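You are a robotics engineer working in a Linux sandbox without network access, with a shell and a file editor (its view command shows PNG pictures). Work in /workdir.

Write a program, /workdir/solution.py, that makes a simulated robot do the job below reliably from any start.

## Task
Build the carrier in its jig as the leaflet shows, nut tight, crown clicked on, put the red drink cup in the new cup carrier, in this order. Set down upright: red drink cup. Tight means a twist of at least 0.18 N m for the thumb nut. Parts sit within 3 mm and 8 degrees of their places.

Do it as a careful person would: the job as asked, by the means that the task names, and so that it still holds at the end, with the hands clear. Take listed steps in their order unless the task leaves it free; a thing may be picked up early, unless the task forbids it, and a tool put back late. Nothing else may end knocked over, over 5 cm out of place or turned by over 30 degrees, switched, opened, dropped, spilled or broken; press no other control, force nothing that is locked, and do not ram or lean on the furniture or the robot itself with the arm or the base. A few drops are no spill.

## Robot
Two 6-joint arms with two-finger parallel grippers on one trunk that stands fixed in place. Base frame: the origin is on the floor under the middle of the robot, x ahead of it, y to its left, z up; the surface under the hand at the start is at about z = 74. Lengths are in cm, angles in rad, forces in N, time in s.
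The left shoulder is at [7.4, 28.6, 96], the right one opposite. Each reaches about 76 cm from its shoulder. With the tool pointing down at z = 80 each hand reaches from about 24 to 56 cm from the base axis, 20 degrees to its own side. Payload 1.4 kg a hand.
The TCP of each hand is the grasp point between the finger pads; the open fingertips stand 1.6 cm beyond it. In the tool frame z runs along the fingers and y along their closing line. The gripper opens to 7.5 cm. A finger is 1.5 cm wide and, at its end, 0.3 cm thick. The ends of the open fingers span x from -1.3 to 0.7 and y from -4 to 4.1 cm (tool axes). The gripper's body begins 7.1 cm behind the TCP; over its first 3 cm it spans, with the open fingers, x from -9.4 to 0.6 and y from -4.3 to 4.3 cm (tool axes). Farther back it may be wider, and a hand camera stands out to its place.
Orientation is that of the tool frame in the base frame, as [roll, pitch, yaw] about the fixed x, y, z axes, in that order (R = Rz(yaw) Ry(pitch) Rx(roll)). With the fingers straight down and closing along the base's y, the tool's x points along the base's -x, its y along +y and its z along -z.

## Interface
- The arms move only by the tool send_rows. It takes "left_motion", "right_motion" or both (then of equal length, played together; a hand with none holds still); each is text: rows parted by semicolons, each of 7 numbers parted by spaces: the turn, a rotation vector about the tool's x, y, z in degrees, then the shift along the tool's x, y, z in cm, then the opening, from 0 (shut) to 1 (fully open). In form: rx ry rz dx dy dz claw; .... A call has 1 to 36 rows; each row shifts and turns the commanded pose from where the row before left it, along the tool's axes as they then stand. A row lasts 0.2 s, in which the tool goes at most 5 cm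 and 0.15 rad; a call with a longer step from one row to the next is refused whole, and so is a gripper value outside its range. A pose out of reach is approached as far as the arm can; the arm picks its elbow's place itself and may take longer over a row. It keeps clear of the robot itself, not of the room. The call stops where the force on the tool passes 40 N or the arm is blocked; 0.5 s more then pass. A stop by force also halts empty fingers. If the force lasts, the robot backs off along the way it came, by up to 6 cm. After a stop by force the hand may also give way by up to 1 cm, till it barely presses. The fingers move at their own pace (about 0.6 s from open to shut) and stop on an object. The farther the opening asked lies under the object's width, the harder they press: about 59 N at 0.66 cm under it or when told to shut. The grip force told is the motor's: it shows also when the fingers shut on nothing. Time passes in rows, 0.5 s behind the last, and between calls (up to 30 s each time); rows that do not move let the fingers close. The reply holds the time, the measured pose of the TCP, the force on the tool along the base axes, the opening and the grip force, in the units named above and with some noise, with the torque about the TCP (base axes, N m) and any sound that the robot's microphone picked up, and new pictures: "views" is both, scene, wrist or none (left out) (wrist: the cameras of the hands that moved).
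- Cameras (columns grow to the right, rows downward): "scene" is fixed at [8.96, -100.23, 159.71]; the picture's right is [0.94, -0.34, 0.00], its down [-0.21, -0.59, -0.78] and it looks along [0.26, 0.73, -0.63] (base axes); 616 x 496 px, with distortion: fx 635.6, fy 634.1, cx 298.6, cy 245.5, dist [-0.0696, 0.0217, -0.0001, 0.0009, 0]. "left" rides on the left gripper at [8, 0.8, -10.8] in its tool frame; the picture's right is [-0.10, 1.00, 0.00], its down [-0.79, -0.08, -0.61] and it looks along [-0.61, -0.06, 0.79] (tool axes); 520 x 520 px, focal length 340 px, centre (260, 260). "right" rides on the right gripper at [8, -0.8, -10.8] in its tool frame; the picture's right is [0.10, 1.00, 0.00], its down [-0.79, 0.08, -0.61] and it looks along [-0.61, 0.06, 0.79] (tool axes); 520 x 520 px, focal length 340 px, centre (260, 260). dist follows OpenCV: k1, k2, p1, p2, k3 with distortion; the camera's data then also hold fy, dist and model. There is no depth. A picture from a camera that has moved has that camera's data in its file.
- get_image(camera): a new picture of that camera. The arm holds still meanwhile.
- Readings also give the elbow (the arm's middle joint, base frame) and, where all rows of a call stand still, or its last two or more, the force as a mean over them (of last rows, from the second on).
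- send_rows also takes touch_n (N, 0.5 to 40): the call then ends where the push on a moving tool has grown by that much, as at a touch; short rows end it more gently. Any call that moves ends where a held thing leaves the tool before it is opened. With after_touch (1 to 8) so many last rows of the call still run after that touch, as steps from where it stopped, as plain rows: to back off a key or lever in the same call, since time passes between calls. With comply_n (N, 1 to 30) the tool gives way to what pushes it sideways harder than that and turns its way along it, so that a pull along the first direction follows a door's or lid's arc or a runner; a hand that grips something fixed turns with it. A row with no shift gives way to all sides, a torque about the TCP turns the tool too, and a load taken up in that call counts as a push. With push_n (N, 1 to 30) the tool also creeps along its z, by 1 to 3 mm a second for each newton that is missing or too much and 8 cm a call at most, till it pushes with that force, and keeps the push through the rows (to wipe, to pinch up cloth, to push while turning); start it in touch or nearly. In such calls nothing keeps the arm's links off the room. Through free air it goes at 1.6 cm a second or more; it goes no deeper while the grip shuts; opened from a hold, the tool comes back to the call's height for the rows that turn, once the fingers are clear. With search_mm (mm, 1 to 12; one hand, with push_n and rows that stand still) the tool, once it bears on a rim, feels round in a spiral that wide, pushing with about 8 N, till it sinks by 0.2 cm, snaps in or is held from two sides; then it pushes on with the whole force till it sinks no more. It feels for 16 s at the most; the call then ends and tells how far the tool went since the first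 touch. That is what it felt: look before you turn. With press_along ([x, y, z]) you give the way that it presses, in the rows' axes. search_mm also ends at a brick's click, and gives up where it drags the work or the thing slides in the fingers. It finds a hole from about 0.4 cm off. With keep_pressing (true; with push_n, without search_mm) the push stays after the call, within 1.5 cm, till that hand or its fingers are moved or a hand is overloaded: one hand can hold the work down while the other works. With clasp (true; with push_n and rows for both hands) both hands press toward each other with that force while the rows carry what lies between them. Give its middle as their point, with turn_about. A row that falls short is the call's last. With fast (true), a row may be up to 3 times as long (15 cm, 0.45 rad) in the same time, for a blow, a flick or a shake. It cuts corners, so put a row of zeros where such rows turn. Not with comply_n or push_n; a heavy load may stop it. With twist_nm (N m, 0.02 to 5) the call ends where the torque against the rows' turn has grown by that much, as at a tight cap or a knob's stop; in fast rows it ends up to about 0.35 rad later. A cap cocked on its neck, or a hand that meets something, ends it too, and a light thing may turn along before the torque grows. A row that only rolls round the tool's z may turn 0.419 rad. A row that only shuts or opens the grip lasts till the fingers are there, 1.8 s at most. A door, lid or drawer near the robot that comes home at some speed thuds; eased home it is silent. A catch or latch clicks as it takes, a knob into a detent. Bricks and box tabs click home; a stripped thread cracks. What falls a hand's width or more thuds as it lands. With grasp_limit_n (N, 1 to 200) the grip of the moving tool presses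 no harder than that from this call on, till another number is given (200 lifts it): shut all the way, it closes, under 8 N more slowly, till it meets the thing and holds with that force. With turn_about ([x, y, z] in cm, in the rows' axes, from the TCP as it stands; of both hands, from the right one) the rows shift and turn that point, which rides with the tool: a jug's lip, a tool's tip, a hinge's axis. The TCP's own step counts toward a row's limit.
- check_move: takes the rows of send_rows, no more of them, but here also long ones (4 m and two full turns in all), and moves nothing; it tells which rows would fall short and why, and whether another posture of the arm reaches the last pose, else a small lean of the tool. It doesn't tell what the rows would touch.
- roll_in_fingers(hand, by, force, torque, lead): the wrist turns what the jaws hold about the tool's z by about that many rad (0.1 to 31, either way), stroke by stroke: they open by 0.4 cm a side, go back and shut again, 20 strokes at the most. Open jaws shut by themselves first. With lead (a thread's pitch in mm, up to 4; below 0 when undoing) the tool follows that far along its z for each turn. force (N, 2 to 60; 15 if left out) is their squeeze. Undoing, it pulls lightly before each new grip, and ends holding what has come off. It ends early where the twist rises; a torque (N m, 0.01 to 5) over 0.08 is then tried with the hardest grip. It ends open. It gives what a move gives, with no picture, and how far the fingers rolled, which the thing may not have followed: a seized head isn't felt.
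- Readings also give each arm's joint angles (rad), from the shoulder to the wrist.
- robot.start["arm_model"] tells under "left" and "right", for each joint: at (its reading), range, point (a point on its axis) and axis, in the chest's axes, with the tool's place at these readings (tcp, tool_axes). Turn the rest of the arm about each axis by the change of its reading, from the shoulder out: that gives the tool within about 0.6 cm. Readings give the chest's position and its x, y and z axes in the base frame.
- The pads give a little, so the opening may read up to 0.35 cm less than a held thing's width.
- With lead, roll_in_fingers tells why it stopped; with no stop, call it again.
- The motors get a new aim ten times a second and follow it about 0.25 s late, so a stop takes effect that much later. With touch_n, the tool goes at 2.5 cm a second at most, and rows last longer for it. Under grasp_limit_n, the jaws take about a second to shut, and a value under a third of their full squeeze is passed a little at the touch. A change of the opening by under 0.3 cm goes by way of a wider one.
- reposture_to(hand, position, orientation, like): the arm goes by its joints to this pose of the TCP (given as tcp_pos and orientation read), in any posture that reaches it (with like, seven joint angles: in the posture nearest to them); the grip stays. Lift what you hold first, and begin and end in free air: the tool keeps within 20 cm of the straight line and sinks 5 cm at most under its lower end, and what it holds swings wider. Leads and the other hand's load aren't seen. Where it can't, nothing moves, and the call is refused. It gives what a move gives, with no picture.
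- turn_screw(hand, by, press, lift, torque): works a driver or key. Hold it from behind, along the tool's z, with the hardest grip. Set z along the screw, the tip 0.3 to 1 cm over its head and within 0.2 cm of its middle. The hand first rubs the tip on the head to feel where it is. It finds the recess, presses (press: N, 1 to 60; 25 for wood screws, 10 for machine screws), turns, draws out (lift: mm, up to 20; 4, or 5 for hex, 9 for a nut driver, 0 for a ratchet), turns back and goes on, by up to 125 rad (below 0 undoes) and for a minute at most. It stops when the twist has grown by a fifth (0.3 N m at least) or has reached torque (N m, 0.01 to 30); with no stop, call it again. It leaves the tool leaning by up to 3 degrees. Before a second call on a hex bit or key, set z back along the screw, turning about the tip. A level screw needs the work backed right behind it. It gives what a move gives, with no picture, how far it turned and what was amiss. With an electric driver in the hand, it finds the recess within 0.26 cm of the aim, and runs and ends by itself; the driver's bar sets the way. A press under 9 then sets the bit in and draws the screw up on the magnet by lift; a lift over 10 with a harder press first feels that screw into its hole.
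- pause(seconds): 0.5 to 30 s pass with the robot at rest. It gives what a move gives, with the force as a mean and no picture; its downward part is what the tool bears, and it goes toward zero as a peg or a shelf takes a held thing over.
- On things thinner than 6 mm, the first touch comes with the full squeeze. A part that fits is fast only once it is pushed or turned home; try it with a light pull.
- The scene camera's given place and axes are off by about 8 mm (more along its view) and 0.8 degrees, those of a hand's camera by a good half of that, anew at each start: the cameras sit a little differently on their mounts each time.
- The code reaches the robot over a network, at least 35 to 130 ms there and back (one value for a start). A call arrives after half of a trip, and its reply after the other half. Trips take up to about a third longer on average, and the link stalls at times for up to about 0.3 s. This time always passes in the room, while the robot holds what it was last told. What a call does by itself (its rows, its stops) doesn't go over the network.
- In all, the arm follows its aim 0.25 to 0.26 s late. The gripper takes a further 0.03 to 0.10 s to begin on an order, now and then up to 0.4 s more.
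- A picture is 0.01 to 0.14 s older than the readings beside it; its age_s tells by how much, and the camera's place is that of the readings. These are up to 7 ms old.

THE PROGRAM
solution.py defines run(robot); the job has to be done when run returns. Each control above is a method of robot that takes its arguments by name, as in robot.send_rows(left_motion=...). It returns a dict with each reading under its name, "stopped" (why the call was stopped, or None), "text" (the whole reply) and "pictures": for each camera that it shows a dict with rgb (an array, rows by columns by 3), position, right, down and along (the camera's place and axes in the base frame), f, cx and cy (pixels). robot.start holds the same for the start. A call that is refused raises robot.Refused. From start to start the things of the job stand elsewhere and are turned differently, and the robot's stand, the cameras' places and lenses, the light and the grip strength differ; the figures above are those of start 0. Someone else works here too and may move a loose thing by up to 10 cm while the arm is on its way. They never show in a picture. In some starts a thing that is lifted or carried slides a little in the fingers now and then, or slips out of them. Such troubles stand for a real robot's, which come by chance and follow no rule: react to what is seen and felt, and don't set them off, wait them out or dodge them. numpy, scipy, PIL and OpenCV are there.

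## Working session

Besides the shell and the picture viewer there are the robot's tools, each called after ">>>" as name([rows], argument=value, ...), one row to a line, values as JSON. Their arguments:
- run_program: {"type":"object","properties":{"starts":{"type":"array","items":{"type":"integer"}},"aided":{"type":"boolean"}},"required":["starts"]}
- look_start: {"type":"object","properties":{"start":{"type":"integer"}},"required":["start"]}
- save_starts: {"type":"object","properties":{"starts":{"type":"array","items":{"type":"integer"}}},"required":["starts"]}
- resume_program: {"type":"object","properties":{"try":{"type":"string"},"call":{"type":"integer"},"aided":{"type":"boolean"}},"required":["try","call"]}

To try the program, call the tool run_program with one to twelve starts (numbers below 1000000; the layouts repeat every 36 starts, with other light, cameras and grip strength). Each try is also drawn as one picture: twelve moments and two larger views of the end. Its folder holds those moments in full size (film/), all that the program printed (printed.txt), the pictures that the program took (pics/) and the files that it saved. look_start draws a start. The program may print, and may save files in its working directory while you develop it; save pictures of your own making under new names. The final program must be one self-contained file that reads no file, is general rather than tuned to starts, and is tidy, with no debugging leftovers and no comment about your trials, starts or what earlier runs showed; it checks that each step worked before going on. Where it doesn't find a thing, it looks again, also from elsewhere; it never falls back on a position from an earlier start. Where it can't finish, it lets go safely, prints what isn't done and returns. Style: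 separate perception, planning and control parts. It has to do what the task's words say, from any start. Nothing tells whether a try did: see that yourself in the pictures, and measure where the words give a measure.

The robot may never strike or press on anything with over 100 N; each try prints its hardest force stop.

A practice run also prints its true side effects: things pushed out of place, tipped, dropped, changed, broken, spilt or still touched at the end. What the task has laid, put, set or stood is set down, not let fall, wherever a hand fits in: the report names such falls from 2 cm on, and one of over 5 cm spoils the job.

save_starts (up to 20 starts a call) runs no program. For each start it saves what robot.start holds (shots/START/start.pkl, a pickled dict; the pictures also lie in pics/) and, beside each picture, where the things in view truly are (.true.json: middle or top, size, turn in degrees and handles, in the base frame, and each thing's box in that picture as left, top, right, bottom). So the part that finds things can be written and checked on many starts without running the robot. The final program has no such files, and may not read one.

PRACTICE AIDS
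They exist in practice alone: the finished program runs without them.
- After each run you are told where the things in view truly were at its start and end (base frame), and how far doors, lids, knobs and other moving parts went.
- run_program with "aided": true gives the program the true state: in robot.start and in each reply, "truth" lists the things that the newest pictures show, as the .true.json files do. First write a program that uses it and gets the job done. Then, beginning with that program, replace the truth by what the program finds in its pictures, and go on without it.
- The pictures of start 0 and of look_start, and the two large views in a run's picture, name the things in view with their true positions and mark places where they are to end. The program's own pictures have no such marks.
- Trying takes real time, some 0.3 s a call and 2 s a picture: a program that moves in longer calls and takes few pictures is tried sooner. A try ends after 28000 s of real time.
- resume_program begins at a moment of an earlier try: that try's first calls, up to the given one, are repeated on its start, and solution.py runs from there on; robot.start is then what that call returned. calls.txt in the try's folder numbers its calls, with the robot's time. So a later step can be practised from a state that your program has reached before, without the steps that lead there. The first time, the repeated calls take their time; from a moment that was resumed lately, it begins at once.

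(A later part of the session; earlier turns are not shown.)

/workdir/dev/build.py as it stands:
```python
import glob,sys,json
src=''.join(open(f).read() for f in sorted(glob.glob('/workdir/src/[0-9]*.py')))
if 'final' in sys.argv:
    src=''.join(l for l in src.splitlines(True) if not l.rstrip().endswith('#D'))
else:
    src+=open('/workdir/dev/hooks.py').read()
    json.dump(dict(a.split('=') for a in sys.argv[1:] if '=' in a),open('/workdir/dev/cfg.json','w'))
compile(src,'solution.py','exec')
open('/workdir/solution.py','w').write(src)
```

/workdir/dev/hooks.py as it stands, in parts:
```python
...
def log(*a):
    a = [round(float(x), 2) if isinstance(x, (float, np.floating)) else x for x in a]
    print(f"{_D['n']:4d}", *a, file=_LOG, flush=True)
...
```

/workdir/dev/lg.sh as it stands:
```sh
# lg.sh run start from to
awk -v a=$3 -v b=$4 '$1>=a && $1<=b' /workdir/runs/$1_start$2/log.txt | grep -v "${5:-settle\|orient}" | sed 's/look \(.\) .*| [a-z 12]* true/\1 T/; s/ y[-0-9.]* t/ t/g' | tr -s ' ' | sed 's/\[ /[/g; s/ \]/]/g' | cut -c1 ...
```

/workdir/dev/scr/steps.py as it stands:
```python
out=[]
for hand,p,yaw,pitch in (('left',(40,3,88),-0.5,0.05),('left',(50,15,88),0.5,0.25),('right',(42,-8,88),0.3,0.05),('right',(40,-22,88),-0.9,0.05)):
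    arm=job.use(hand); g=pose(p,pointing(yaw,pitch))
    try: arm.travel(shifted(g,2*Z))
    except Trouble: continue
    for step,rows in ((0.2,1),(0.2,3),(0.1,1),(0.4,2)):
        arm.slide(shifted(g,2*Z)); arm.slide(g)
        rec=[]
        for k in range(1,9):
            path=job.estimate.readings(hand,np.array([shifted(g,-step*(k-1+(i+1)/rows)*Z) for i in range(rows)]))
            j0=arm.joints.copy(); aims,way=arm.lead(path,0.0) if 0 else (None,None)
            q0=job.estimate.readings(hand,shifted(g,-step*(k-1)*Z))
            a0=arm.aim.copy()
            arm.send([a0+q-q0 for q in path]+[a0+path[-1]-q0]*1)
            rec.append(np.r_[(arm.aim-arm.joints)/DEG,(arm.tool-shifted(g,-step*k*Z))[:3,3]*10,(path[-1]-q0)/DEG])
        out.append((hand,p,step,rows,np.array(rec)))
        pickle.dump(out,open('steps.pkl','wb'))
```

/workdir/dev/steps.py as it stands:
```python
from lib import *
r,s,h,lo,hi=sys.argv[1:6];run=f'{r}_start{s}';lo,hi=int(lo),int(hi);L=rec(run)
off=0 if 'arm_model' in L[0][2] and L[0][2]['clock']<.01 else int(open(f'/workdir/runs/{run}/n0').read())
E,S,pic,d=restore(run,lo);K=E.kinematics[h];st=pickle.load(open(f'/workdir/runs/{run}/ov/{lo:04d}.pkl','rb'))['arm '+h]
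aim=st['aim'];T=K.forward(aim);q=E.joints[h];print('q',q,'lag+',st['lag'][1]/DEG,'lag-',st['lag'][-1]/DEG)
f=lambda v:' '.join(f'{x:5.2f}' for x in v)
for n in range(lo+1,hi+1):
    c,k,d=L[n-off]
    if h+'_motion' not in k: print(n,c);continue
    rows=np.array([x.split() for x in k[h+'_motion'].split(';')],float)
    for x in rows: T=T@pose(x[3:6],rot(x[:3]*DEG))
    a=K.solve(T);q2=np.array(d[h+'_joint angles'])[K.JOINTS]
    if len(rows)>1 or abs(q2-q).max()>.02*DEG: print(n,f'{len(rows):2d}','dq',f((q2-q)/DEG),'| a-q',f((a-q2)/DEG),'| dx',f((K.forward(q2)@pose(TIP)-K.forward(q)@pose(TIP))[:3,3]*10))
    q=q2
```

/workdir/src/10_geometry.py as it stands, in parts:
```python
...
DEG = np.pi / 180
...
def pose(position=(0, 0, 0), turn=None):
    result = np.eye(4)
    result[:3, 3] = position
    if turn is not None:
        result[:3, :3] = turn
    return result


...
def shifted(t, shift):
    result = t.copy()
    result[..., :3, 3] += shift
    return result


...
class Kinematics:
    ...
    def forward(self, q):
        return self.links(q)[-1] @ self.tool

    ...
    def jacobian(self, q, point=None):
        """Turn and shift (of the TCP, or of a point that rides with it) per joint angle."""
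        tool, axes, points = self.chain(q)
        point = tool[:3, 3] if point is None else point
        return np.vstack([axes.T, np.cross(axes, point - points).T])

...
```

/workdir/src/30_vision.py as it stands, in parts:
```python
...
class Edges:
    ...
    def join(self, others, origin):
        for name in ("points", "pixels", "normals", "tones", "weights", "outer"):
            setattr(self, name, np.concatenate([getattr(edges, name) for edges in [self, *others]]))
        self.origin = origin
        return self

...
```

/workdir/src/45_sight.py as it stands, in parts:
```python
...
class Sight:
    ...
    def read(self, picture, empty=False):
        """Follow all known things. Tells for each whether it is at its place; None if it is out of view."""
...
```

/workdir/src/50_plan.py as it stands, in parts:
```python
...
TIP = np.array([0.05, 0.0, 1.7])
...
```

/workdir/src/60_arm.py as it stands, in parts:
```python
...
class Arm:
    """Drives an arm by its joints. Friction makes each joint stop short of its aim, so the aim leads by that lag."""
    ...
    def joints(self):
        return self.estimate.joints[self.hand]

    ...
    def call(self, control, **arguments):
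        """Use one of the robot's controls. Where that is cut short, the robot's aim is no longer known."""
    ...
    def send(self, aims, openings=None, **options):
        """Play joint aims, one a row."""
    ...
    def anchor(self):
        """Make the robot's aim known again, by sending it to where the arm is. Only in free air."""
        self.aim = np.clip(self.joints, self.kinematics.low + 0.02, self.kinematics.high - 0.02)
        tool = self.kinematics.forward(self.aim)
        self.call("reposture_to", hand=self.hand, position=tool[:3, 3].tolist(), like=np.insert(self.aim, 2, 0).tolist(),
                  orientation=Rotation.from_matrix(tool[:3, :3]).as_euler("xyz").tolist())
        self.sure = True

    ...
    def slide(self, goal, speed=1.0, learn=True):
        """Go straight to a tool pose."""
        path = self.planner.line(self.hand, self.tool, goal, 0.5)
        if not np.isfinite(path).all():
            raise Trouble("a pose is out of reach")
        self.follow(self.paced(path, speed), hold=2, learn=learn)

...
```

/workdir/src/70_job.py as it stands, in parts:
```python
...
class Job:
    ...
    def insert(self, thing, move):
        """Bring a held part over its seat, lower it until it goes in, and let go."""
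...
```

```bash
cd /workdir/dev; python3 steps.py 022 18 left 41 46 2>&1 | head -7; echo; grep -n "over magnet 2" ../runs/022_start3/log.txt; python3 steps.py 022 3 left 212 250 | cut -c1-130; cd ..;  bash dev/lg.sh 022 3 210 366 | grep "hover\|pressed\| T " | awk '/ T /{t=$0} /hover/{h=$0} /pressed/{print h, "|", t, "|", $0}' | cut -c1-170
```

```text
q [0.71 1.12 0.86 0.81 1.87 0.66] lag+ [0.3  1.26 1.91 0.96 1.04 0.62] lag- [0.43 1.6  1.27 2.48 0.83 0.76]
42  5 dq -0.11 -0.11  2.29 -2.35  0.17  0.06 | a-q -0.46 -1.46  1.87 -2.08  0.68  0.67 | dx  0.10  2.08 -8.70
43  1 dq  0.00  0.00  0.11  0.00  0.00  0.00 | a-q -0.46 -1.46  1.76 -2.08  0.68  0.67 | dx -0.46  0.40 -0.61
44  3 dq -0.40  0.23  0.92 -0.86 -0.29  0.11 | a-q -0.26  1.21  1.31 -1.64 -0.93  0.56 | dx  0.41  3.51 -6.29
45  3 dq  0.34  0.46 -1.03  0.69 -0.63  0.00 | a-q  0.23  0.99 -0.60  0.48 -0.58  0.56 | dx -2.57 -4.87  0.18
46  3 dq  0.00  0.00  0.29 -0.29  0.23  0.00 | a-q  0.44  0.99  1.96 -2.34  1.14  0.56 | dx  0.25  0.76 -1.14

139: 208 ===== over magnet 2 clock 335 real 487
224: 398 ===== over magnet 2 clock 583 real 874
 212 hover [-0.64 0.19 13.76] [-1.6 3.8 0.7] |  214 l T [0. -2.7 3.3] t1 est [-0.01 -2.71 3.28] t0.3 |  214 pressed [0.29 -0.3 6.88] [-0.4 0.4 2.1]
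 225 hover [-0.6 -0.37 12.23] [-0.1 0.4 0.7] |  227 l T [-0.1 -2.7 3.3] t2 est [-0.01 -2.72 3.34] t0.2 |  227 pressed [0.24 -0.43 7.37] [-0.5 0.3 2.9]
 243 hover [0.38 -0.52 13.25] [-0.4 1.1 0.9] |  245 l T [-0.1 -2.8 3.3] t2 est [-0.03 -2.73 3.36] t0.6 |  245 pressed [-0.11 -0.45 7.6] [-2.3 3. 5.5]
 261 hover [0.67 0.83 13.33] [-1.2 3.1 1.9] |  263 l T [0.1 -2.6 3.6] t3 est [0.15 -2.56 3.55] t0.8 |  263 pressed [1.81 1.25 9.46] [-2.2 2.5 3.7]
 279 hover [-1.69 0.2 10.74] [-0.2 -0.4 0.7] |  281 l T [-0.1 -2.6 3.4] t3 est [-0.03 -2.58 3.36] t0.4 |  281 pressed [-0.24 0.95 7.52] [-1.3 -0.1 3.7]
 297 hover [1.34 -0.06 13.07] [-1.7 3.3 0.8] |  299 l T [0.2 -2.8 3.6] t3 est [0.31 -2.78 3.6] t0.7 |  299 pressed [3.14 -1.28 9.91] [-1.9 2. 5.2]
 315 hover [0.11 0.28 13.49] [-0.6 1. 1.3] |  317 l T [0. -2.7 3.4] t3 est [0.07 -2.63 3.38] t0.3 |  317 pressed [0.57 0.15 7.66] [-0.3 -2.3 4.]
 333 hover [-0.34 -1.47 13.13] [-0.7 1.7 0.7] |  335 l T [-0.1 -2.7 3.4] t3 est [-0.01 -2.61 3.4] t0.2 |  335 pressed [-0.27 0.36 7.86] [-0.4 1.4 3.9]
 346 hover [1.51 0.78 12.89] [-0.2 0.2 1.7] |  348 l T [0. -2.6 3.5] t3 est [0.07 -2.56 3.54] t0.3 |  348 pressed [0.43 0.73 9.24] [-2.8 0.4 5.3]
 364 hover [-2.25 1.11 11.48] [-2.8 2.5 1.8] |  366 l T [-0.2 -2.5 3.6] t3 est [-0.15 -2.51 3.67] t0.3 |  366 pressed [-1.81 1.13 10.57] [-1.2 0.1 5.4]Traceback (most recent call last):
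  File "/workdir/dev/steps.py", line 4, in <module>
    E,S,pic,d=restore(run,lo);K=E.kinematics[h];st=pickle.load(open(f'/workdir/runs/{run}/ov/{lo:04d}.pkl','rb'))['arm '+h]
              ~~~~~~~^^^^^^^^
  File "/workdir/dev/lib.py", line 32, in restore
    S=pickle.load(open(f'/workdir/runs/{run}/ov/{n:04d}.pkl','rb'));E=Estimate(st);vars(E).update(S['est'])
                  ~~~~^^^^^^^^^^^^^^^^^^^^^^^^^^^^^^^^^^^^^^^^^^^^
FileNotFoundError: [Errno 2] No such file or directory: '/workdir/runs/022_start3/ov/0212.pkl'
```

```bash
cd /workdir/dev; python3 - <<'E'
import re
s=open('steps.py').read()
s=s.replace("""'| dx',f((K.forward(q2)@pose(TIP)-K.forward(q)@pose(TIP))[:3,3]*10))""","""'| tau/K',f(-(K.jacobian(q2)[3:].T@np.array(d[h+'_force'])/100+K.jacobian(q2)[:3].T@np.array(d[h+'_torque']))/Arm.STIFFNESS/DEG))""")
open('steps2.py','w').write(s)
E
python3 steps2.py 022 18 left 41 80
```

```text
q [0.71 1.12 0.86 0.81 1.87 0.66] lag+ [0.3  1.26 1.91 0.96 1.04 0.62] lag- [0.43 1.6  1.27 2.48 0.83 0.76]
42  5 dq -0.11 -0.11  2.29 -2.35  0.17  0.06 | a-q -0.46 -1.46  1.87 -2.08  0.68  0.67 | tau/K -0.06  0.33  0.90  6.62  0.42 -0.56
43  1 dq  0.00  0.00  0.11  0.00  0.00  0.00 | a-q -0.46 -1.46  1.76 -2.08  0.68  0.67 | tau/K -0.16  0.35  0.77  5.26  0.68 -0.55
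44  3 dq -0.40  0.23  0.92 -0.86 -0.29  0.11 | a-q -0.26  1.21  1.31 -1.64 -0.93  0.56 | tau/K -0.25  0.35  0.14 -0.35  0.21  0.16
45  3 dq  0.34  0.46 -1.03  0.69 -0.63  0.00 | a-q  0.23  0.99 -0.60  0.48 -0.58  0.56 | tau/K  0.28 -0.93 -1.49 -9.58 -0.86  1.19
46  3 dq  0.00  0.00  0.29 -0.29  0.23  0.00 | a-q  0.44  0.99  1.96 -2.34  1.14  0.56 | tau/K -0.09  0.51  0.34  0.70  0.07  0.23
47  3 dq  0.06  0.00  0.92 -1.20  0.17  0.00 | a-q  0.47  0.99  1.53 -1.70  1.25  0.56 | tau/K -0.01  0.39  0.11 -0.73  0.14  0.39
48  6 dq  0.11  0.11  0.29 -0.69  0.80  0.00 | a-q  0.41  1.73  1.68 -2.04  0.51  0.56 | tau/K  0.01  0.90  0.36 -0.59 -0.27  0.21
49  1 dq  0.00  0.00  0.00 -0.11  0.11  0.00 | a-q  0.41  1.73  1.68 -1.92  0.40  0.56 | tau/K  0.28  1.45  0.71  0.28 -1.37  0.59
50  7 dq  0.11 -0.11 -1.49  2.98 -0.80  0.00 | a-q  0.42 -2.53 -0.05  0.07 -0.69 -0.87 | tau/K  0.31 -0.70 -0.36 -0.24 -0.67  0.09
51  1 dq  0.11  0.00  0.00  0.00  0.00  0.00 | a-q  0.30 -2.53 -0.05  0.07 -0.69 -0.87 | tau/K  0.29 -0.38 -0.10  0.84 -0.52 -0.11
52  3 dq  0.00 -0.11  0.69 -0.80 -0.11 -0.11 | a-q  0.30 -2.40  1.68 -1.95 -0.86 -0.91 | tau/K -0.02  0.26  0.80  6.13  0.07 -0.84
53  3 dq  0.00  0.00  0.23 -0.57  0.00 -0.06 | a-q  0.30 -2.32  1.86 -1.89 -0.93 -0.85 | tau/K  0.33  0.45  1.08  7.78 -0.71 -1.14
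54  3 dq  0.00 -0.06  0.57 -0.40  0.00  0.00 | a-q  0.30 -2.18  1.56 -1.78 -1.01 -0.85 | tau/K -0.44  0.27  0.87  6.54  1.14 -1.19
55  3 dq  0.00  0.00  0.11 -0.23 -0.29 -0.23 | a-q  0.30 -2.13  1.45 -1.71 -0.80 -0.62 | tau/K -0.04  0.38  0.84  5.85  0.20 -1.04
56  3 dq  0.00  0.06 -1.09  1.60  0.52  0.29 | a-q  0.30 -2.95 -0.24  0.25  0.81  0.61 | tau/K  0.10 -1.18 -0.88 -2.80  0.26  0.43
57  3 dq  0.00 -0.06  0.29 -0.29 -0.23  0.11 | a-q  0.30 -2.72  1.60 -1.94 -0.73  0.49 | tau/K -0.24  0.29  1.04  8.08  0.57 -0.84
58  3 dq  0.06 -0.11  0.23 -0.63 -0.17 -0.29 | a-q  0.24 -2.51  1.72 -1.89 -0.72 -0.78 | tau/K -0.50  0.17  1.04  8.62  1.39 -1.34
59  3 dq -0.29 -0.57  1.89 -1.89  0.00 -0.11 | a-q -0.19 -1.86  0.05 -0.33 -0.72 -0.66 | tau/K -0.53  0.12  0.97  7.97  1.34 -1.21
60  3 dq -0.11  0.46 -1.43  1.43  0.11  0.23 | a-q -0.25  1.15 -0.37  0.16 -0.84  0.63 | tau/K  0.05 -0.95 -1.56 -9.97 -0.25  1.24
61  6 dq  0.00  0.23  0.40 -1.43 -0.23  0.00 | a-q -0.25  1.76  0.66 -0.87 -0.61  0.63 | tau/K -0.05  0.63  0.04 -2.26 -0.68  0.76
62  1 dq  0.00  0.00  0.00 -0.06  0.00  0.00 | a-q -0.25  1.76  0.66 -0.81 -0.61  0.63 | tau/K -0.39  1.21  0.46 -0.80 -0.11  0.25
63  5 dq -0.06  0.57 -1.78  2.69  0.23  0.06 | a-q -0.20  1.19 -1.25  1.02  0.90  0.69 | tau/K  0.19 -0.93 -1.60 -10.50 -0.25  1.23
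64  1 dq  0.00  0.11  0.00  0.06  0.00  0.00 | a-q -0.20  1.07 -1.25  0.96  0.90  0.69 | tau/K  0.25 -0.94 -1.57 -10.20 -0.39  1.51
65  3 dq  0.00 -0.11 -1.72  0.92  0.29  0.00 | a-q -0.20 -2.31  0.02  0.28  0.85  0.69 | tau/K -0.03 -1.27 -1.09 -4.48  0.57  0.54
66  3 dq  0.00 -0.17  1.03 -0.52  0.00  0.00 | a-q -0.20 -2.06  0.78 -1.26  0.85  0.69 | tau/K -0.32  0.38  1.18  9.10  0.92 -1.02
67  3 dq  0.00  0.17  0.17 -0.46  0.00  0.00 | a-q -0.20  1.09  0.96 -1.37  0.85  0.69 | tau/K  0.31 -0.08 -0.33 -2.92 -0.74  0.61
68  3 dq  0.00  0.40  0.00  0.00  0.00  0.00 | a-q -0.20  0.95  1.16 -1.75  0.85  0.69 | tau/K -0.28  0.36 -0.15 -3.15  0.17  0.62
69  4 dq  0.00 -0.11 -0.17  0.29  0.00  0.11 | a-q -0.20 -2.95 -0.62  1.13  0.85  0.57 | tau/K -0.19 -1.07 -0.67 -1.29  0.79  0.33
70  3 dq  0.00 -0.06  0.06  0.00  0.00  0.00 | a-q -0.20 -2.79 -0.59  1.12  0.85  0.57 | tau/K -0.26 -0.68 -0.22  1.03  0.94  0.00
71  3 dq  0.06  0.00  0.00 -0.29  0.17  0.00 | a-q -0.25 -2.71 -0.59 -1.21  0.67  0.57 | tau/K -0.21 -0.59  0.04  2.83  1.02 -0.36
72  3 dq  0.00 -0.34  0.74 -0.74 -0.06  0.23 | a-q -0.25 -2.29  0.42 -0.76 -1.02  0.35 | tau/K -0.52  0.34  1.11  8.52  1.27 -0.89
73  3 dq -0.06  0.34 -0.23  0.34 -0.23 -0.34 | a-q -0.20  0.92 -0.58  0.86 -0.93 -0.73 | tau/K  0.19 -0.37 -0.91 -6.54 -0.92  0.47
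74  4 dq  0.00 -0.11 -1.72  2.41 -0.29 -0.06 | a-q -0.20 -2.94  0.18 -0.08 -0.82 -0.68 | tau/K  0.05 -1.31 -0.96 -3.02 -0.08  0.16
75  3 dq  0.00 -0.11  0.34 -0.74  0.17  0.40 | a-q -0.20 -2.72  1.27 -1.68  0.82  0.43 | tau/K -0.05  0.01  0.79  7.17  0.60 -0.89
76  3 dq  0.00 -0.11  0.17 -0.57  0.00 -0.11 | a-q -0.20 -2.54  1.84 -2.01  1.08 -0.90 | tau/K  0.13  0.37  1.11  8.68  0.35 -1.22
77  3 dq  0.00  0.23  1.43 -1.49  0.34 -0.52 | a-q -0.20  0.85  0.66 -1.21  0.82 -0.48 | tau/K -0.17  0.59  0.28 -0.07  0.52 -0.01
78  3 dq  0.00 -0.11  0.00  0.06 -0.34  0.23 | a-q -0.20  0.96 -0.42  0.57 -0.67  0.66 | tau/K  0.32  0.26  0.19  0.54 -1.04  0.20
79  6 dq  0.00  0.11  0.29 -0.86  0.00  0.00 | a-q -0.20  1.63  0.85 -1.60 -0.67  0.74 | tau/K -0.32  1.57  0.76  0.31 -1.00  0.07
80  1 dq  0.00 -0.11  0.11 -0.11  0.00  0.06 | a-q -0.20  1.74  0.73 -1.49 -0.67  0.68 | tau/K  0.14  1.87  1.04  1.57 -2.17  0.02
```

```bash
cd /workdir; cat > dev/scr/ik.py <<'E'
arm=job.arms['left'];K=arm.kinematics
arm.slide(shifted(arm.tool,3*Z))
f=lambda v:' '.join(f'{x:5.2f}' for x in v)
def rows(a): arm.send([a]*3)
def rep(a):
    arm.aim=a;T=K.forward(a)
    arm.call("reposture_to",hand='left',position=T[:3,3].tolist(),like=np.insert(a,2,0).tolist(),orientation=Rotation.from_matrix(T[:3,:3]).as_euler("xyz").tolist())
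base=arm.joints.copy()
for name,go in (('rows',rows),('rep',rep)):
    log('=====',name)
    for sg in (1,-1):
        for k in range(10):
            w=np.array([0,-.4,1,-.95,0,0]);q=arm.joints;t=robot.last['clock']
            a=base+(sg*np.sign(w)*Arm.LAG+w*.25*DEG*(k if sg>0 else 9-k))
            if k>=6: a[0]+=(-1)**k*.6*DEG
            go(a);log(f((arm.joints-q)/DEG),'|',f((a-arm.joints)/DEG),round(robot.last['clock']-t,1))
E
python3 dev/build.py ck=/workdir/runs/022_start18/ck_0041_over_sole.pkl script=/workdir/dev/scr/ik.py; ls runs/022_start18/ck*sole*
```

```text
runs/022_start18/ck_0020_sole.pkl
runs/022_start18/ck_0041_over_sole.pkl
runs/022_start18/ck_0190_over_sole.pkl
```

>>> resume_program(try="022_start18", call=41, aided=true)

```text
start 18: the program ran to its end; ended at 126 s after 41 calls; force stops 0; side effects: cc sole is still touched; picture: runs/023_start18/film.png
truly, at the start (base frame, cm): carrier jig middle [49.5, -5.0, 74.8], turned -90.0 degrees; carrier sole middle [55.0, 25.2, 77.7], turned -86.0 degrees; ballast weight middle [42.8, 23.8, 75.7], turned -86.0 degrees; sensor magnet middle [37.2, -3.0, 75.0], turned 160.0 degrees; sensor magnet middle [32.6, 14.5, 75.0], turned -16.0 degrees; carrier shell middle [56.5, 11.5, 77.2], turned -86.0 degrees; washer middle [39.9, -18.4, 76.2], turned -94.0 degrees; thumb nut middle [31.5, -25.1, 74.8], turned 153.0 degrees; carrier crown middle [58.9, -29.6, 76.8], turned 94.0 degrees; red drink cup middle [41.8, -44.2, 78.1], turned -9.0 degrees; new cup carrier top [59.1, -29.6, 77.6], turned 94.0 degrees; crown parts board middle [46.7, -22.4, 75.0], turned -94.0 degrees; sole parts board middle [50.8, 17.9, 74.6], turned -86.0 degrees
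truly, at the end (base frame, cm): carrier jig middle [49.5, -5.0, 74.8], turned -90.0 degrees; carrier sole middle [50.3, -4.8, 81.3], turned -90.0 degrees; ballast weight middle [42.8, 23.8, 75.7], turned -86.0 degrees; sensor magnet middle [37.2, -3.0, 75.0], turned 160.0 degrees; sensor magnet middle [32.6, 14.5, 75.0], turned -16.0 degrees; carrier shell middle [56.5, 11.5, 77.2], turned -86.0 degrees; thumb nut middle [31.5, -25.1, 74.8], turned 153.0 degrees; carrier crown middle [58.9, -29.6, 76.8], turned 94.0 degrees; red drink cup middle [41.8, -44.2, 78.1], turned -9.0 degrees; new cup carrier top [59.1, -29.6, 77.6], turned 94.0 degrees; crown parts board middle [46.7, -22.4, 75.0], turned -94.0 degrees; sole parts board middle [50.8, 17.9, 74.6], turned -86.0 degrees; carrier leaflet middle [79.9, 0.1, 87.3], turned -98.0 degrees
```

```bash
cd /workdir; cat runs/023*/log.txt | cut -c1-100
```

```text
  42 ===== rows
  43  0.23 -0.11  0.29 -0.11  0.00  0.11 | -0.23 -1.24  0.61 -1.24  0.00 -0.11 1.2
  44 -0.11  0.00 -0.11  0.00  0.00  0.00 | -0.11 -1.34  0.98 -1.47  0.00 -0.11 1.2
  45  0.00  0.00  0.00  0.00  0.00  0.00 | -0.11 -1.44  1.23 -1.71  0.00 -0.11 1.1
  46  0.11 -0.11  0.11 -0.11  0.00 -0.11 | -0.23 -1.42  1.36 -1.83  0.00  0.00 1.2
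  47  0.00  0.00  0.11  0.00  0.00  0.00 | -0.23 -1.52  1.50 -2.07  0.00  0.00 1.2
  48  0.00  0.00  0.00 -0.11  0.00  0.00 | -0.23 -1.62  1.75 -2.19  0.00  0.00 1.2
  49  0.17 -0.06  0.29 -0.57 -0.11  0.11 |  0.20 -1.66  1.71 -1.86  0.11 -0.11 1.2
  50 -0.40  0.00  1.09 -0.80  0.11  0.00 | -0.60 -1.76  0.87 -1.29  0.00 -0.11 1.2
  51  0.34  0.00  0.00  0.00  0.00  0.00 |  0.26 -1.86  1.12 -1.53  0.00 -0.11 1.2
  52 -0.63  0.06 -0.17  0.11  0.00  0.00 | -0.31 -2.02  1.55 -1.88  0.00 -0.11 1.2
  53  0.23  0.00  0.11  0.06  0.00 -0.11 |  0.06  0.68 -0.37  0.76  0.00  0.00 1.2
  54  0.06  0.29 -1.03  1.20  0.00  0.00 |  0.00  0.49  0.41 -0.21  0.00  0.00 1.2
  55  0.00  0.11 -0.11  0.00  0.00  0.00 |  0.00  0.48  0.28  0.03  0.00  0.00 1.2
  56  0.00  0.00  0.00  0.00  0.00  0.00 |  0.00  0.58  0.03  0.27  0.00  0.00 1.2
  57  0.00  0.00  0.00  0.00  0.00  0.00 |  0.00  0.68 -0.22  0.51  0.00  0.00 1.2
  58  0.00  0.00  0.00  0.00  0.00  0.00 |  0.00  0.78 -0.47  0.74  0.00  0.00 1.1
  59  0.34 -0.17  0.34 -0.06  0.00  0.00 |  0.26  1.05 -1.07  1.04  0.00  0.00 1.2
  60 -0.40  0.29 -1.03  1.26  0.00  0.00 | -0.54  0.86 -0.29  0.02  0.00  0.00 1.2
  61  0.29 -0.23  0.40 -0.17  0.00  0.11 |  0.37  1.19 -0.94  0.42  0.00 -0.11 1.2
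  62 -0.29  0.63 -1.26  0.69  0.00 -0.11 | -0.54  0.66  0.07 -0.03  0.00  0.00 1.2
  62 ===== rep
  63  0.06 -0.40  0.46 -0.40  0.00  0.11 |  0.00 -1.64  1.42 -2.32  0.00 -0.11 0.9
  64  0.00  0.00  0.23 -0.57  0.00  0.00 |  0.00 -1.74  1.44 -1.99  0.00 -0.11 0.8
  65  0.00 -0.11  0.00  0.00  0.00  0.00 |  0.00 -1.72  1.69 -2.23  0.00 -0.11 0.7
  66  0.00 -0.11  1.26 -0.92  0.00  0.00 |  0.00 -1.71  0.68 -1.55  0.00 -0.11 0.8
  67  0.00  0.00  0.34 -0.52  0.00  0.00 |  0.00 -1.81  0.58 -1.27  0.00 -0.11 0.8
  68  0.00  0.00  0.17 -0.11  0.00  0.00 |  0.00 -1.91  0.66 -1.39  0.00 -0.11 0.8
  69  0.23 -0.06  0.00  0.00  0.00  0.00 |  0.37 -1.95  0.91 -1.63  0.00 -0.11 0.8
  70 -0.40  0.06 -0.11  0.00  0.00 -0.11 | -0.43 -2.11  1.27 -1.87  0.00  0.00 0.8
  71  0.40 -0.06  0.11 -0.17  0.00  0.11 |  0.37 -2.15  1.41 -1.93  0.00 -0.11 0.8
  72 -0.40 -0.11  1.60 -1.09  0.00  0.00 | -0.43 -2.14  0.06 -1.08  0.00 -0.11 0.8
  73  0.17  0.17 -0.40  0.57  0.00  0.00 |  0.00  0.39 -1.34  1.05  0.00 -0.11 0.9
  74  0.00  0.00  0.00  0.11  0.00 -0.11 |  0.00  0.49 -1.59  1.17  0.00  0.00 0.7
  75  0.00  0.00  0.00  0.00  0.00  0.00 |  0.00  0.59 -1.84  1.41  0.00  0.00 0.8
  76  0.00  0.11  0.00  0.00  0.00  0.00 |  0.00  0.58 -2.09  1.64  0.00  0.00 0.8
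  77  0.00  0.00  0.00  0.00  0.00  0.00 |  0.00  0.68 -2.34  1.88  0.00  0.00 0.8
  78  0.00  0.11 -1.78  1.49  0.00  0.00 |  0.00  0.66 -0.82  0.63  0.00  0.00 0.8
  79  0.23  0.00  0.06  0.11  0.00  0.00 |  0.37  0.76 -1.12  0.75  0.00  0.00 0.8
  80 -0.29  0.00 -0.06  0.00  0.00  0.00 | -0.54  0.86 -1.32  0.99  0.00  0.00 0.8
  81  0.29  0.00  0.06  0.00  0.00  0.00 |  0.37  0.96 -1.62  1.23  0.00  0.00 0.8
  82 -0.40  0.00 -0.06  0.00  0.00  0.00 | -0.43  1.06 -1.82  1.46  0.00  0.00 0.8
  82 END clock 126 real 95
```

```bash
cd /workdir; cat > dev/scr/ik.py <<'E'
arm=job.arms['left'];K=arm.kinematics
arm.slide(shifted(arm.tool,5*Z));arm.anchor()
for j,st in ((3,.2),(2,.2),(1,.15),(0,.07),(4,.2)):
  for sg in (1,-1):
    arm.send([arm.joints]*3);base=arm.joints.copy();Q=[]
    for k in range(16):
        a=base.copy();a[j]+=sg*(.5*Arm.LAG[j]+k*st*DEG);arm.send([a]*3);Q.append((arm.joints-base)/DEG)
    Q=np.array(Q);log(j,sg,'lag',' '.join(f'{x:.1f}' for x in .5*Arm.LAG[j]/DEG+np.arange(16)*st-sg*Q[:,j]),'| others',Q[7],Q[-1])
E
python3 dev/build.py ck=/workdir/runs/022_start18/ck_0041_over_sole.pkl script=/workdir/dev/scr/ik.py
```

```text
(no output)
```

>>> resume_program(try="022_start18", call=41)

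```text
start 18: the program ran to its end; ended at 291 s after 172 calls; force stops 0; side effects: cc sole is still touched; picture: runs/024_start18/film.png
truly, at the start (base frame, cm): carrier jig middle [49.5, -5.0, 74.8], turned -90.0 degrees; carrier sole middle [55.0, 25.2, 77.7], turned -86.0 degrees; ballast weight middle [42.8, 23.8, 75.7], turned -86.0 degrees; sensor magnet middle [37.2, -3.0, 75.0], turned 160.0 degrees; sensor magnet middle [32.6, 14.5, 75.0], turned -16.0 degrees; carrier shell middle [56.5, 11.5, 77.2], turned -86.0 degrees; washer middle [39.9, -18.4, 76.2], turned -94.0 degrees; thumb nut middle [31.5, -25.1, 74.8], turned 153.0 degrees; carrier crown middle [58.9, -29.6, 76.8], turned 94.0 degrees; red drink cup middle [41.8, -44.2, 78.1], turned -9.0 degrees; new cup carrier top [59.1, -29.6, 77.6], turned 94.0 degrees; crown parts board middle [46.7, -22.4, 75.0], turned -94.0 degrees; sole parts board middle [50.8, 17.9, 74.6], turned -86.0 degrees
truly, at the end (base frame, cm): carrier jig middle [49.5, -5.0, 74.8], turned -90.0 degrees; carrier sole middle [49.5, -4.9, 81.6], turned -91.0 degrees; ballast weight middle [42.8, 23.8, 75.7], turned -86.0 degrees; sensor magnet middle [37.2, -3.0, 75.0], turned 160.0 degrees; sensor magnet middle [32.6, 14.5, 75.0], turned -16.0 degrees; carrier shell middle [56.5, 11.5, 77.2], turned -86.0 degrees; thumb nut middle [31.5, -25.1, 74.8], turned 153.0 degrees; carrier crown middle [58.9, -29.6, 76.8], turned 94.0 degrees; red drink cup middle [41.8, -44.2, 78.1], turned -9.0 degrees; new cup carrier top [59.1, -29.6, 77.6], turned 94.0 degrees; crown parts board middle [46.7, -22.4, 75.0], turned -94.0 degrees; sole parts board middle [50.8, 17.9, 74.6], turned -86.0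 degrees; carrier leaflet middle [79.9, 0.1, 87.3], turned -98.0 degrees
```

```bash
cd /workdir; cat runs/024*/log.txt | tr -s ' ' | cut -c1-200
```

```text
 60 3 1 lag 0.7 0.9 1.1 0.6 0.9 0.8 1.0 1.3 1.3 1.1 1.0 1.3 1.2 1.0 0.6 1.0 | others [-0.11 0.11 0.17 0.8 0. -0.11] [ 0. 0.11 0.29 2.69 0. -0.11]
 77 3 -1 lag 0.8 0.9 1.2 1.4 1.8 1.3 1.6 1.4 1.7 1.4 1.4 1.6 1.6 1.8 2.1 1.6 | others [ 0.11 0.17 -0.92 -0.69 0. 0.11] [ 0.11 0.06 -0.69 -2.12 0. 0.11]
 94 2 1 lag -0.4 -0.3 -0.2 0.2 0.3 0.5 0.7 0.6 0.7 0.9 1.4 1.3 -0.4 -0.2 -0.2 0.1 | others [ 0. -0.11 1.2 -0.17 0. 0. ] [ 0. -0.17 3.38 -0.29 0. -0.11]
 111 2 -1 lag 0.5 0.5 0.6 1.1 -0.1 0.4 0.2 0.4 0.8 0.8 0.0 0.2 0.2 0.5 0.2 0.2 | others [ 0.06 0.23 -1.43 0.17 0. 0.11] [ 0.06 0.4 -3.21 0.4 0. 0.11]
 128 1 1 lag 0.8 0.8 1.0 1.1 1.3 1.4 0.8 1.0 1.3 1.1 1.3 1.5 1.1 1.4 1.1 1.3 | others [-0.06 0.69 0.52 0. 0. 0. ] [-0.06 1.66 0.4 0. 0. 0. ]
 145 1 -1 lag 0.7 0.7 0.8 1.1 1.2 1.1 1.3 1.6 1.7 1.6 1.9 2.0 2.3 2.2 2.3 2.6 | others [ 0.06 -0.17 0. 0. 0. 0. ] [ 0.06 -0.29 -0.06 0. 0. 0. ]
 162 0 1 lag 0.1 0.1 0.2 0.3 0.3 0.4 0.4 0.4 0.5 0.4 0.4 0.4 0.4 0.3 0.4 0.4 | others [ 0.23 -0.11 0.29 -0.23 0. 0. ] [ 0.8 -0.11 0.29 -0.11 0. 0. ]
 179 0 -1 lag -0.1 0.0 0.1 0.0 0.1 0.2 0.3 0.3 0.4 0.5 0.4 0.4 0.4 0.5 0.5 0.5 | others [-0.34 0.23 -0.29 0.29 0. 0. ] [-0.74 0.34 -0.46 0.29 0. 0. ]
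 196 4 1 lag 0.5 0.7 0.9 1.1 1.2 0.9 1.1 1.3 0.9 1.1 1.3 1.0 1.2 1.4 1.0 1.2 | others [-0.11 0.17 -0.34 0.11 0.57 0. ] [-0.11 0.06 -0.34 0.11 2.29 0. ]
 213 4 -1 lag 0.5 0.7 0.6 0.8 0.8 1.0 0.8 0.7 0.9 0.8 0.8 1.0 0.8 0.7 0.9 0.7 | others [ 0. -0.06 0.17 -0.06 -1.2 0. ] [ 0.11 -0.06 0.4 -0.06 -2.81 0. ]
 213 END clock 291 real 263
```

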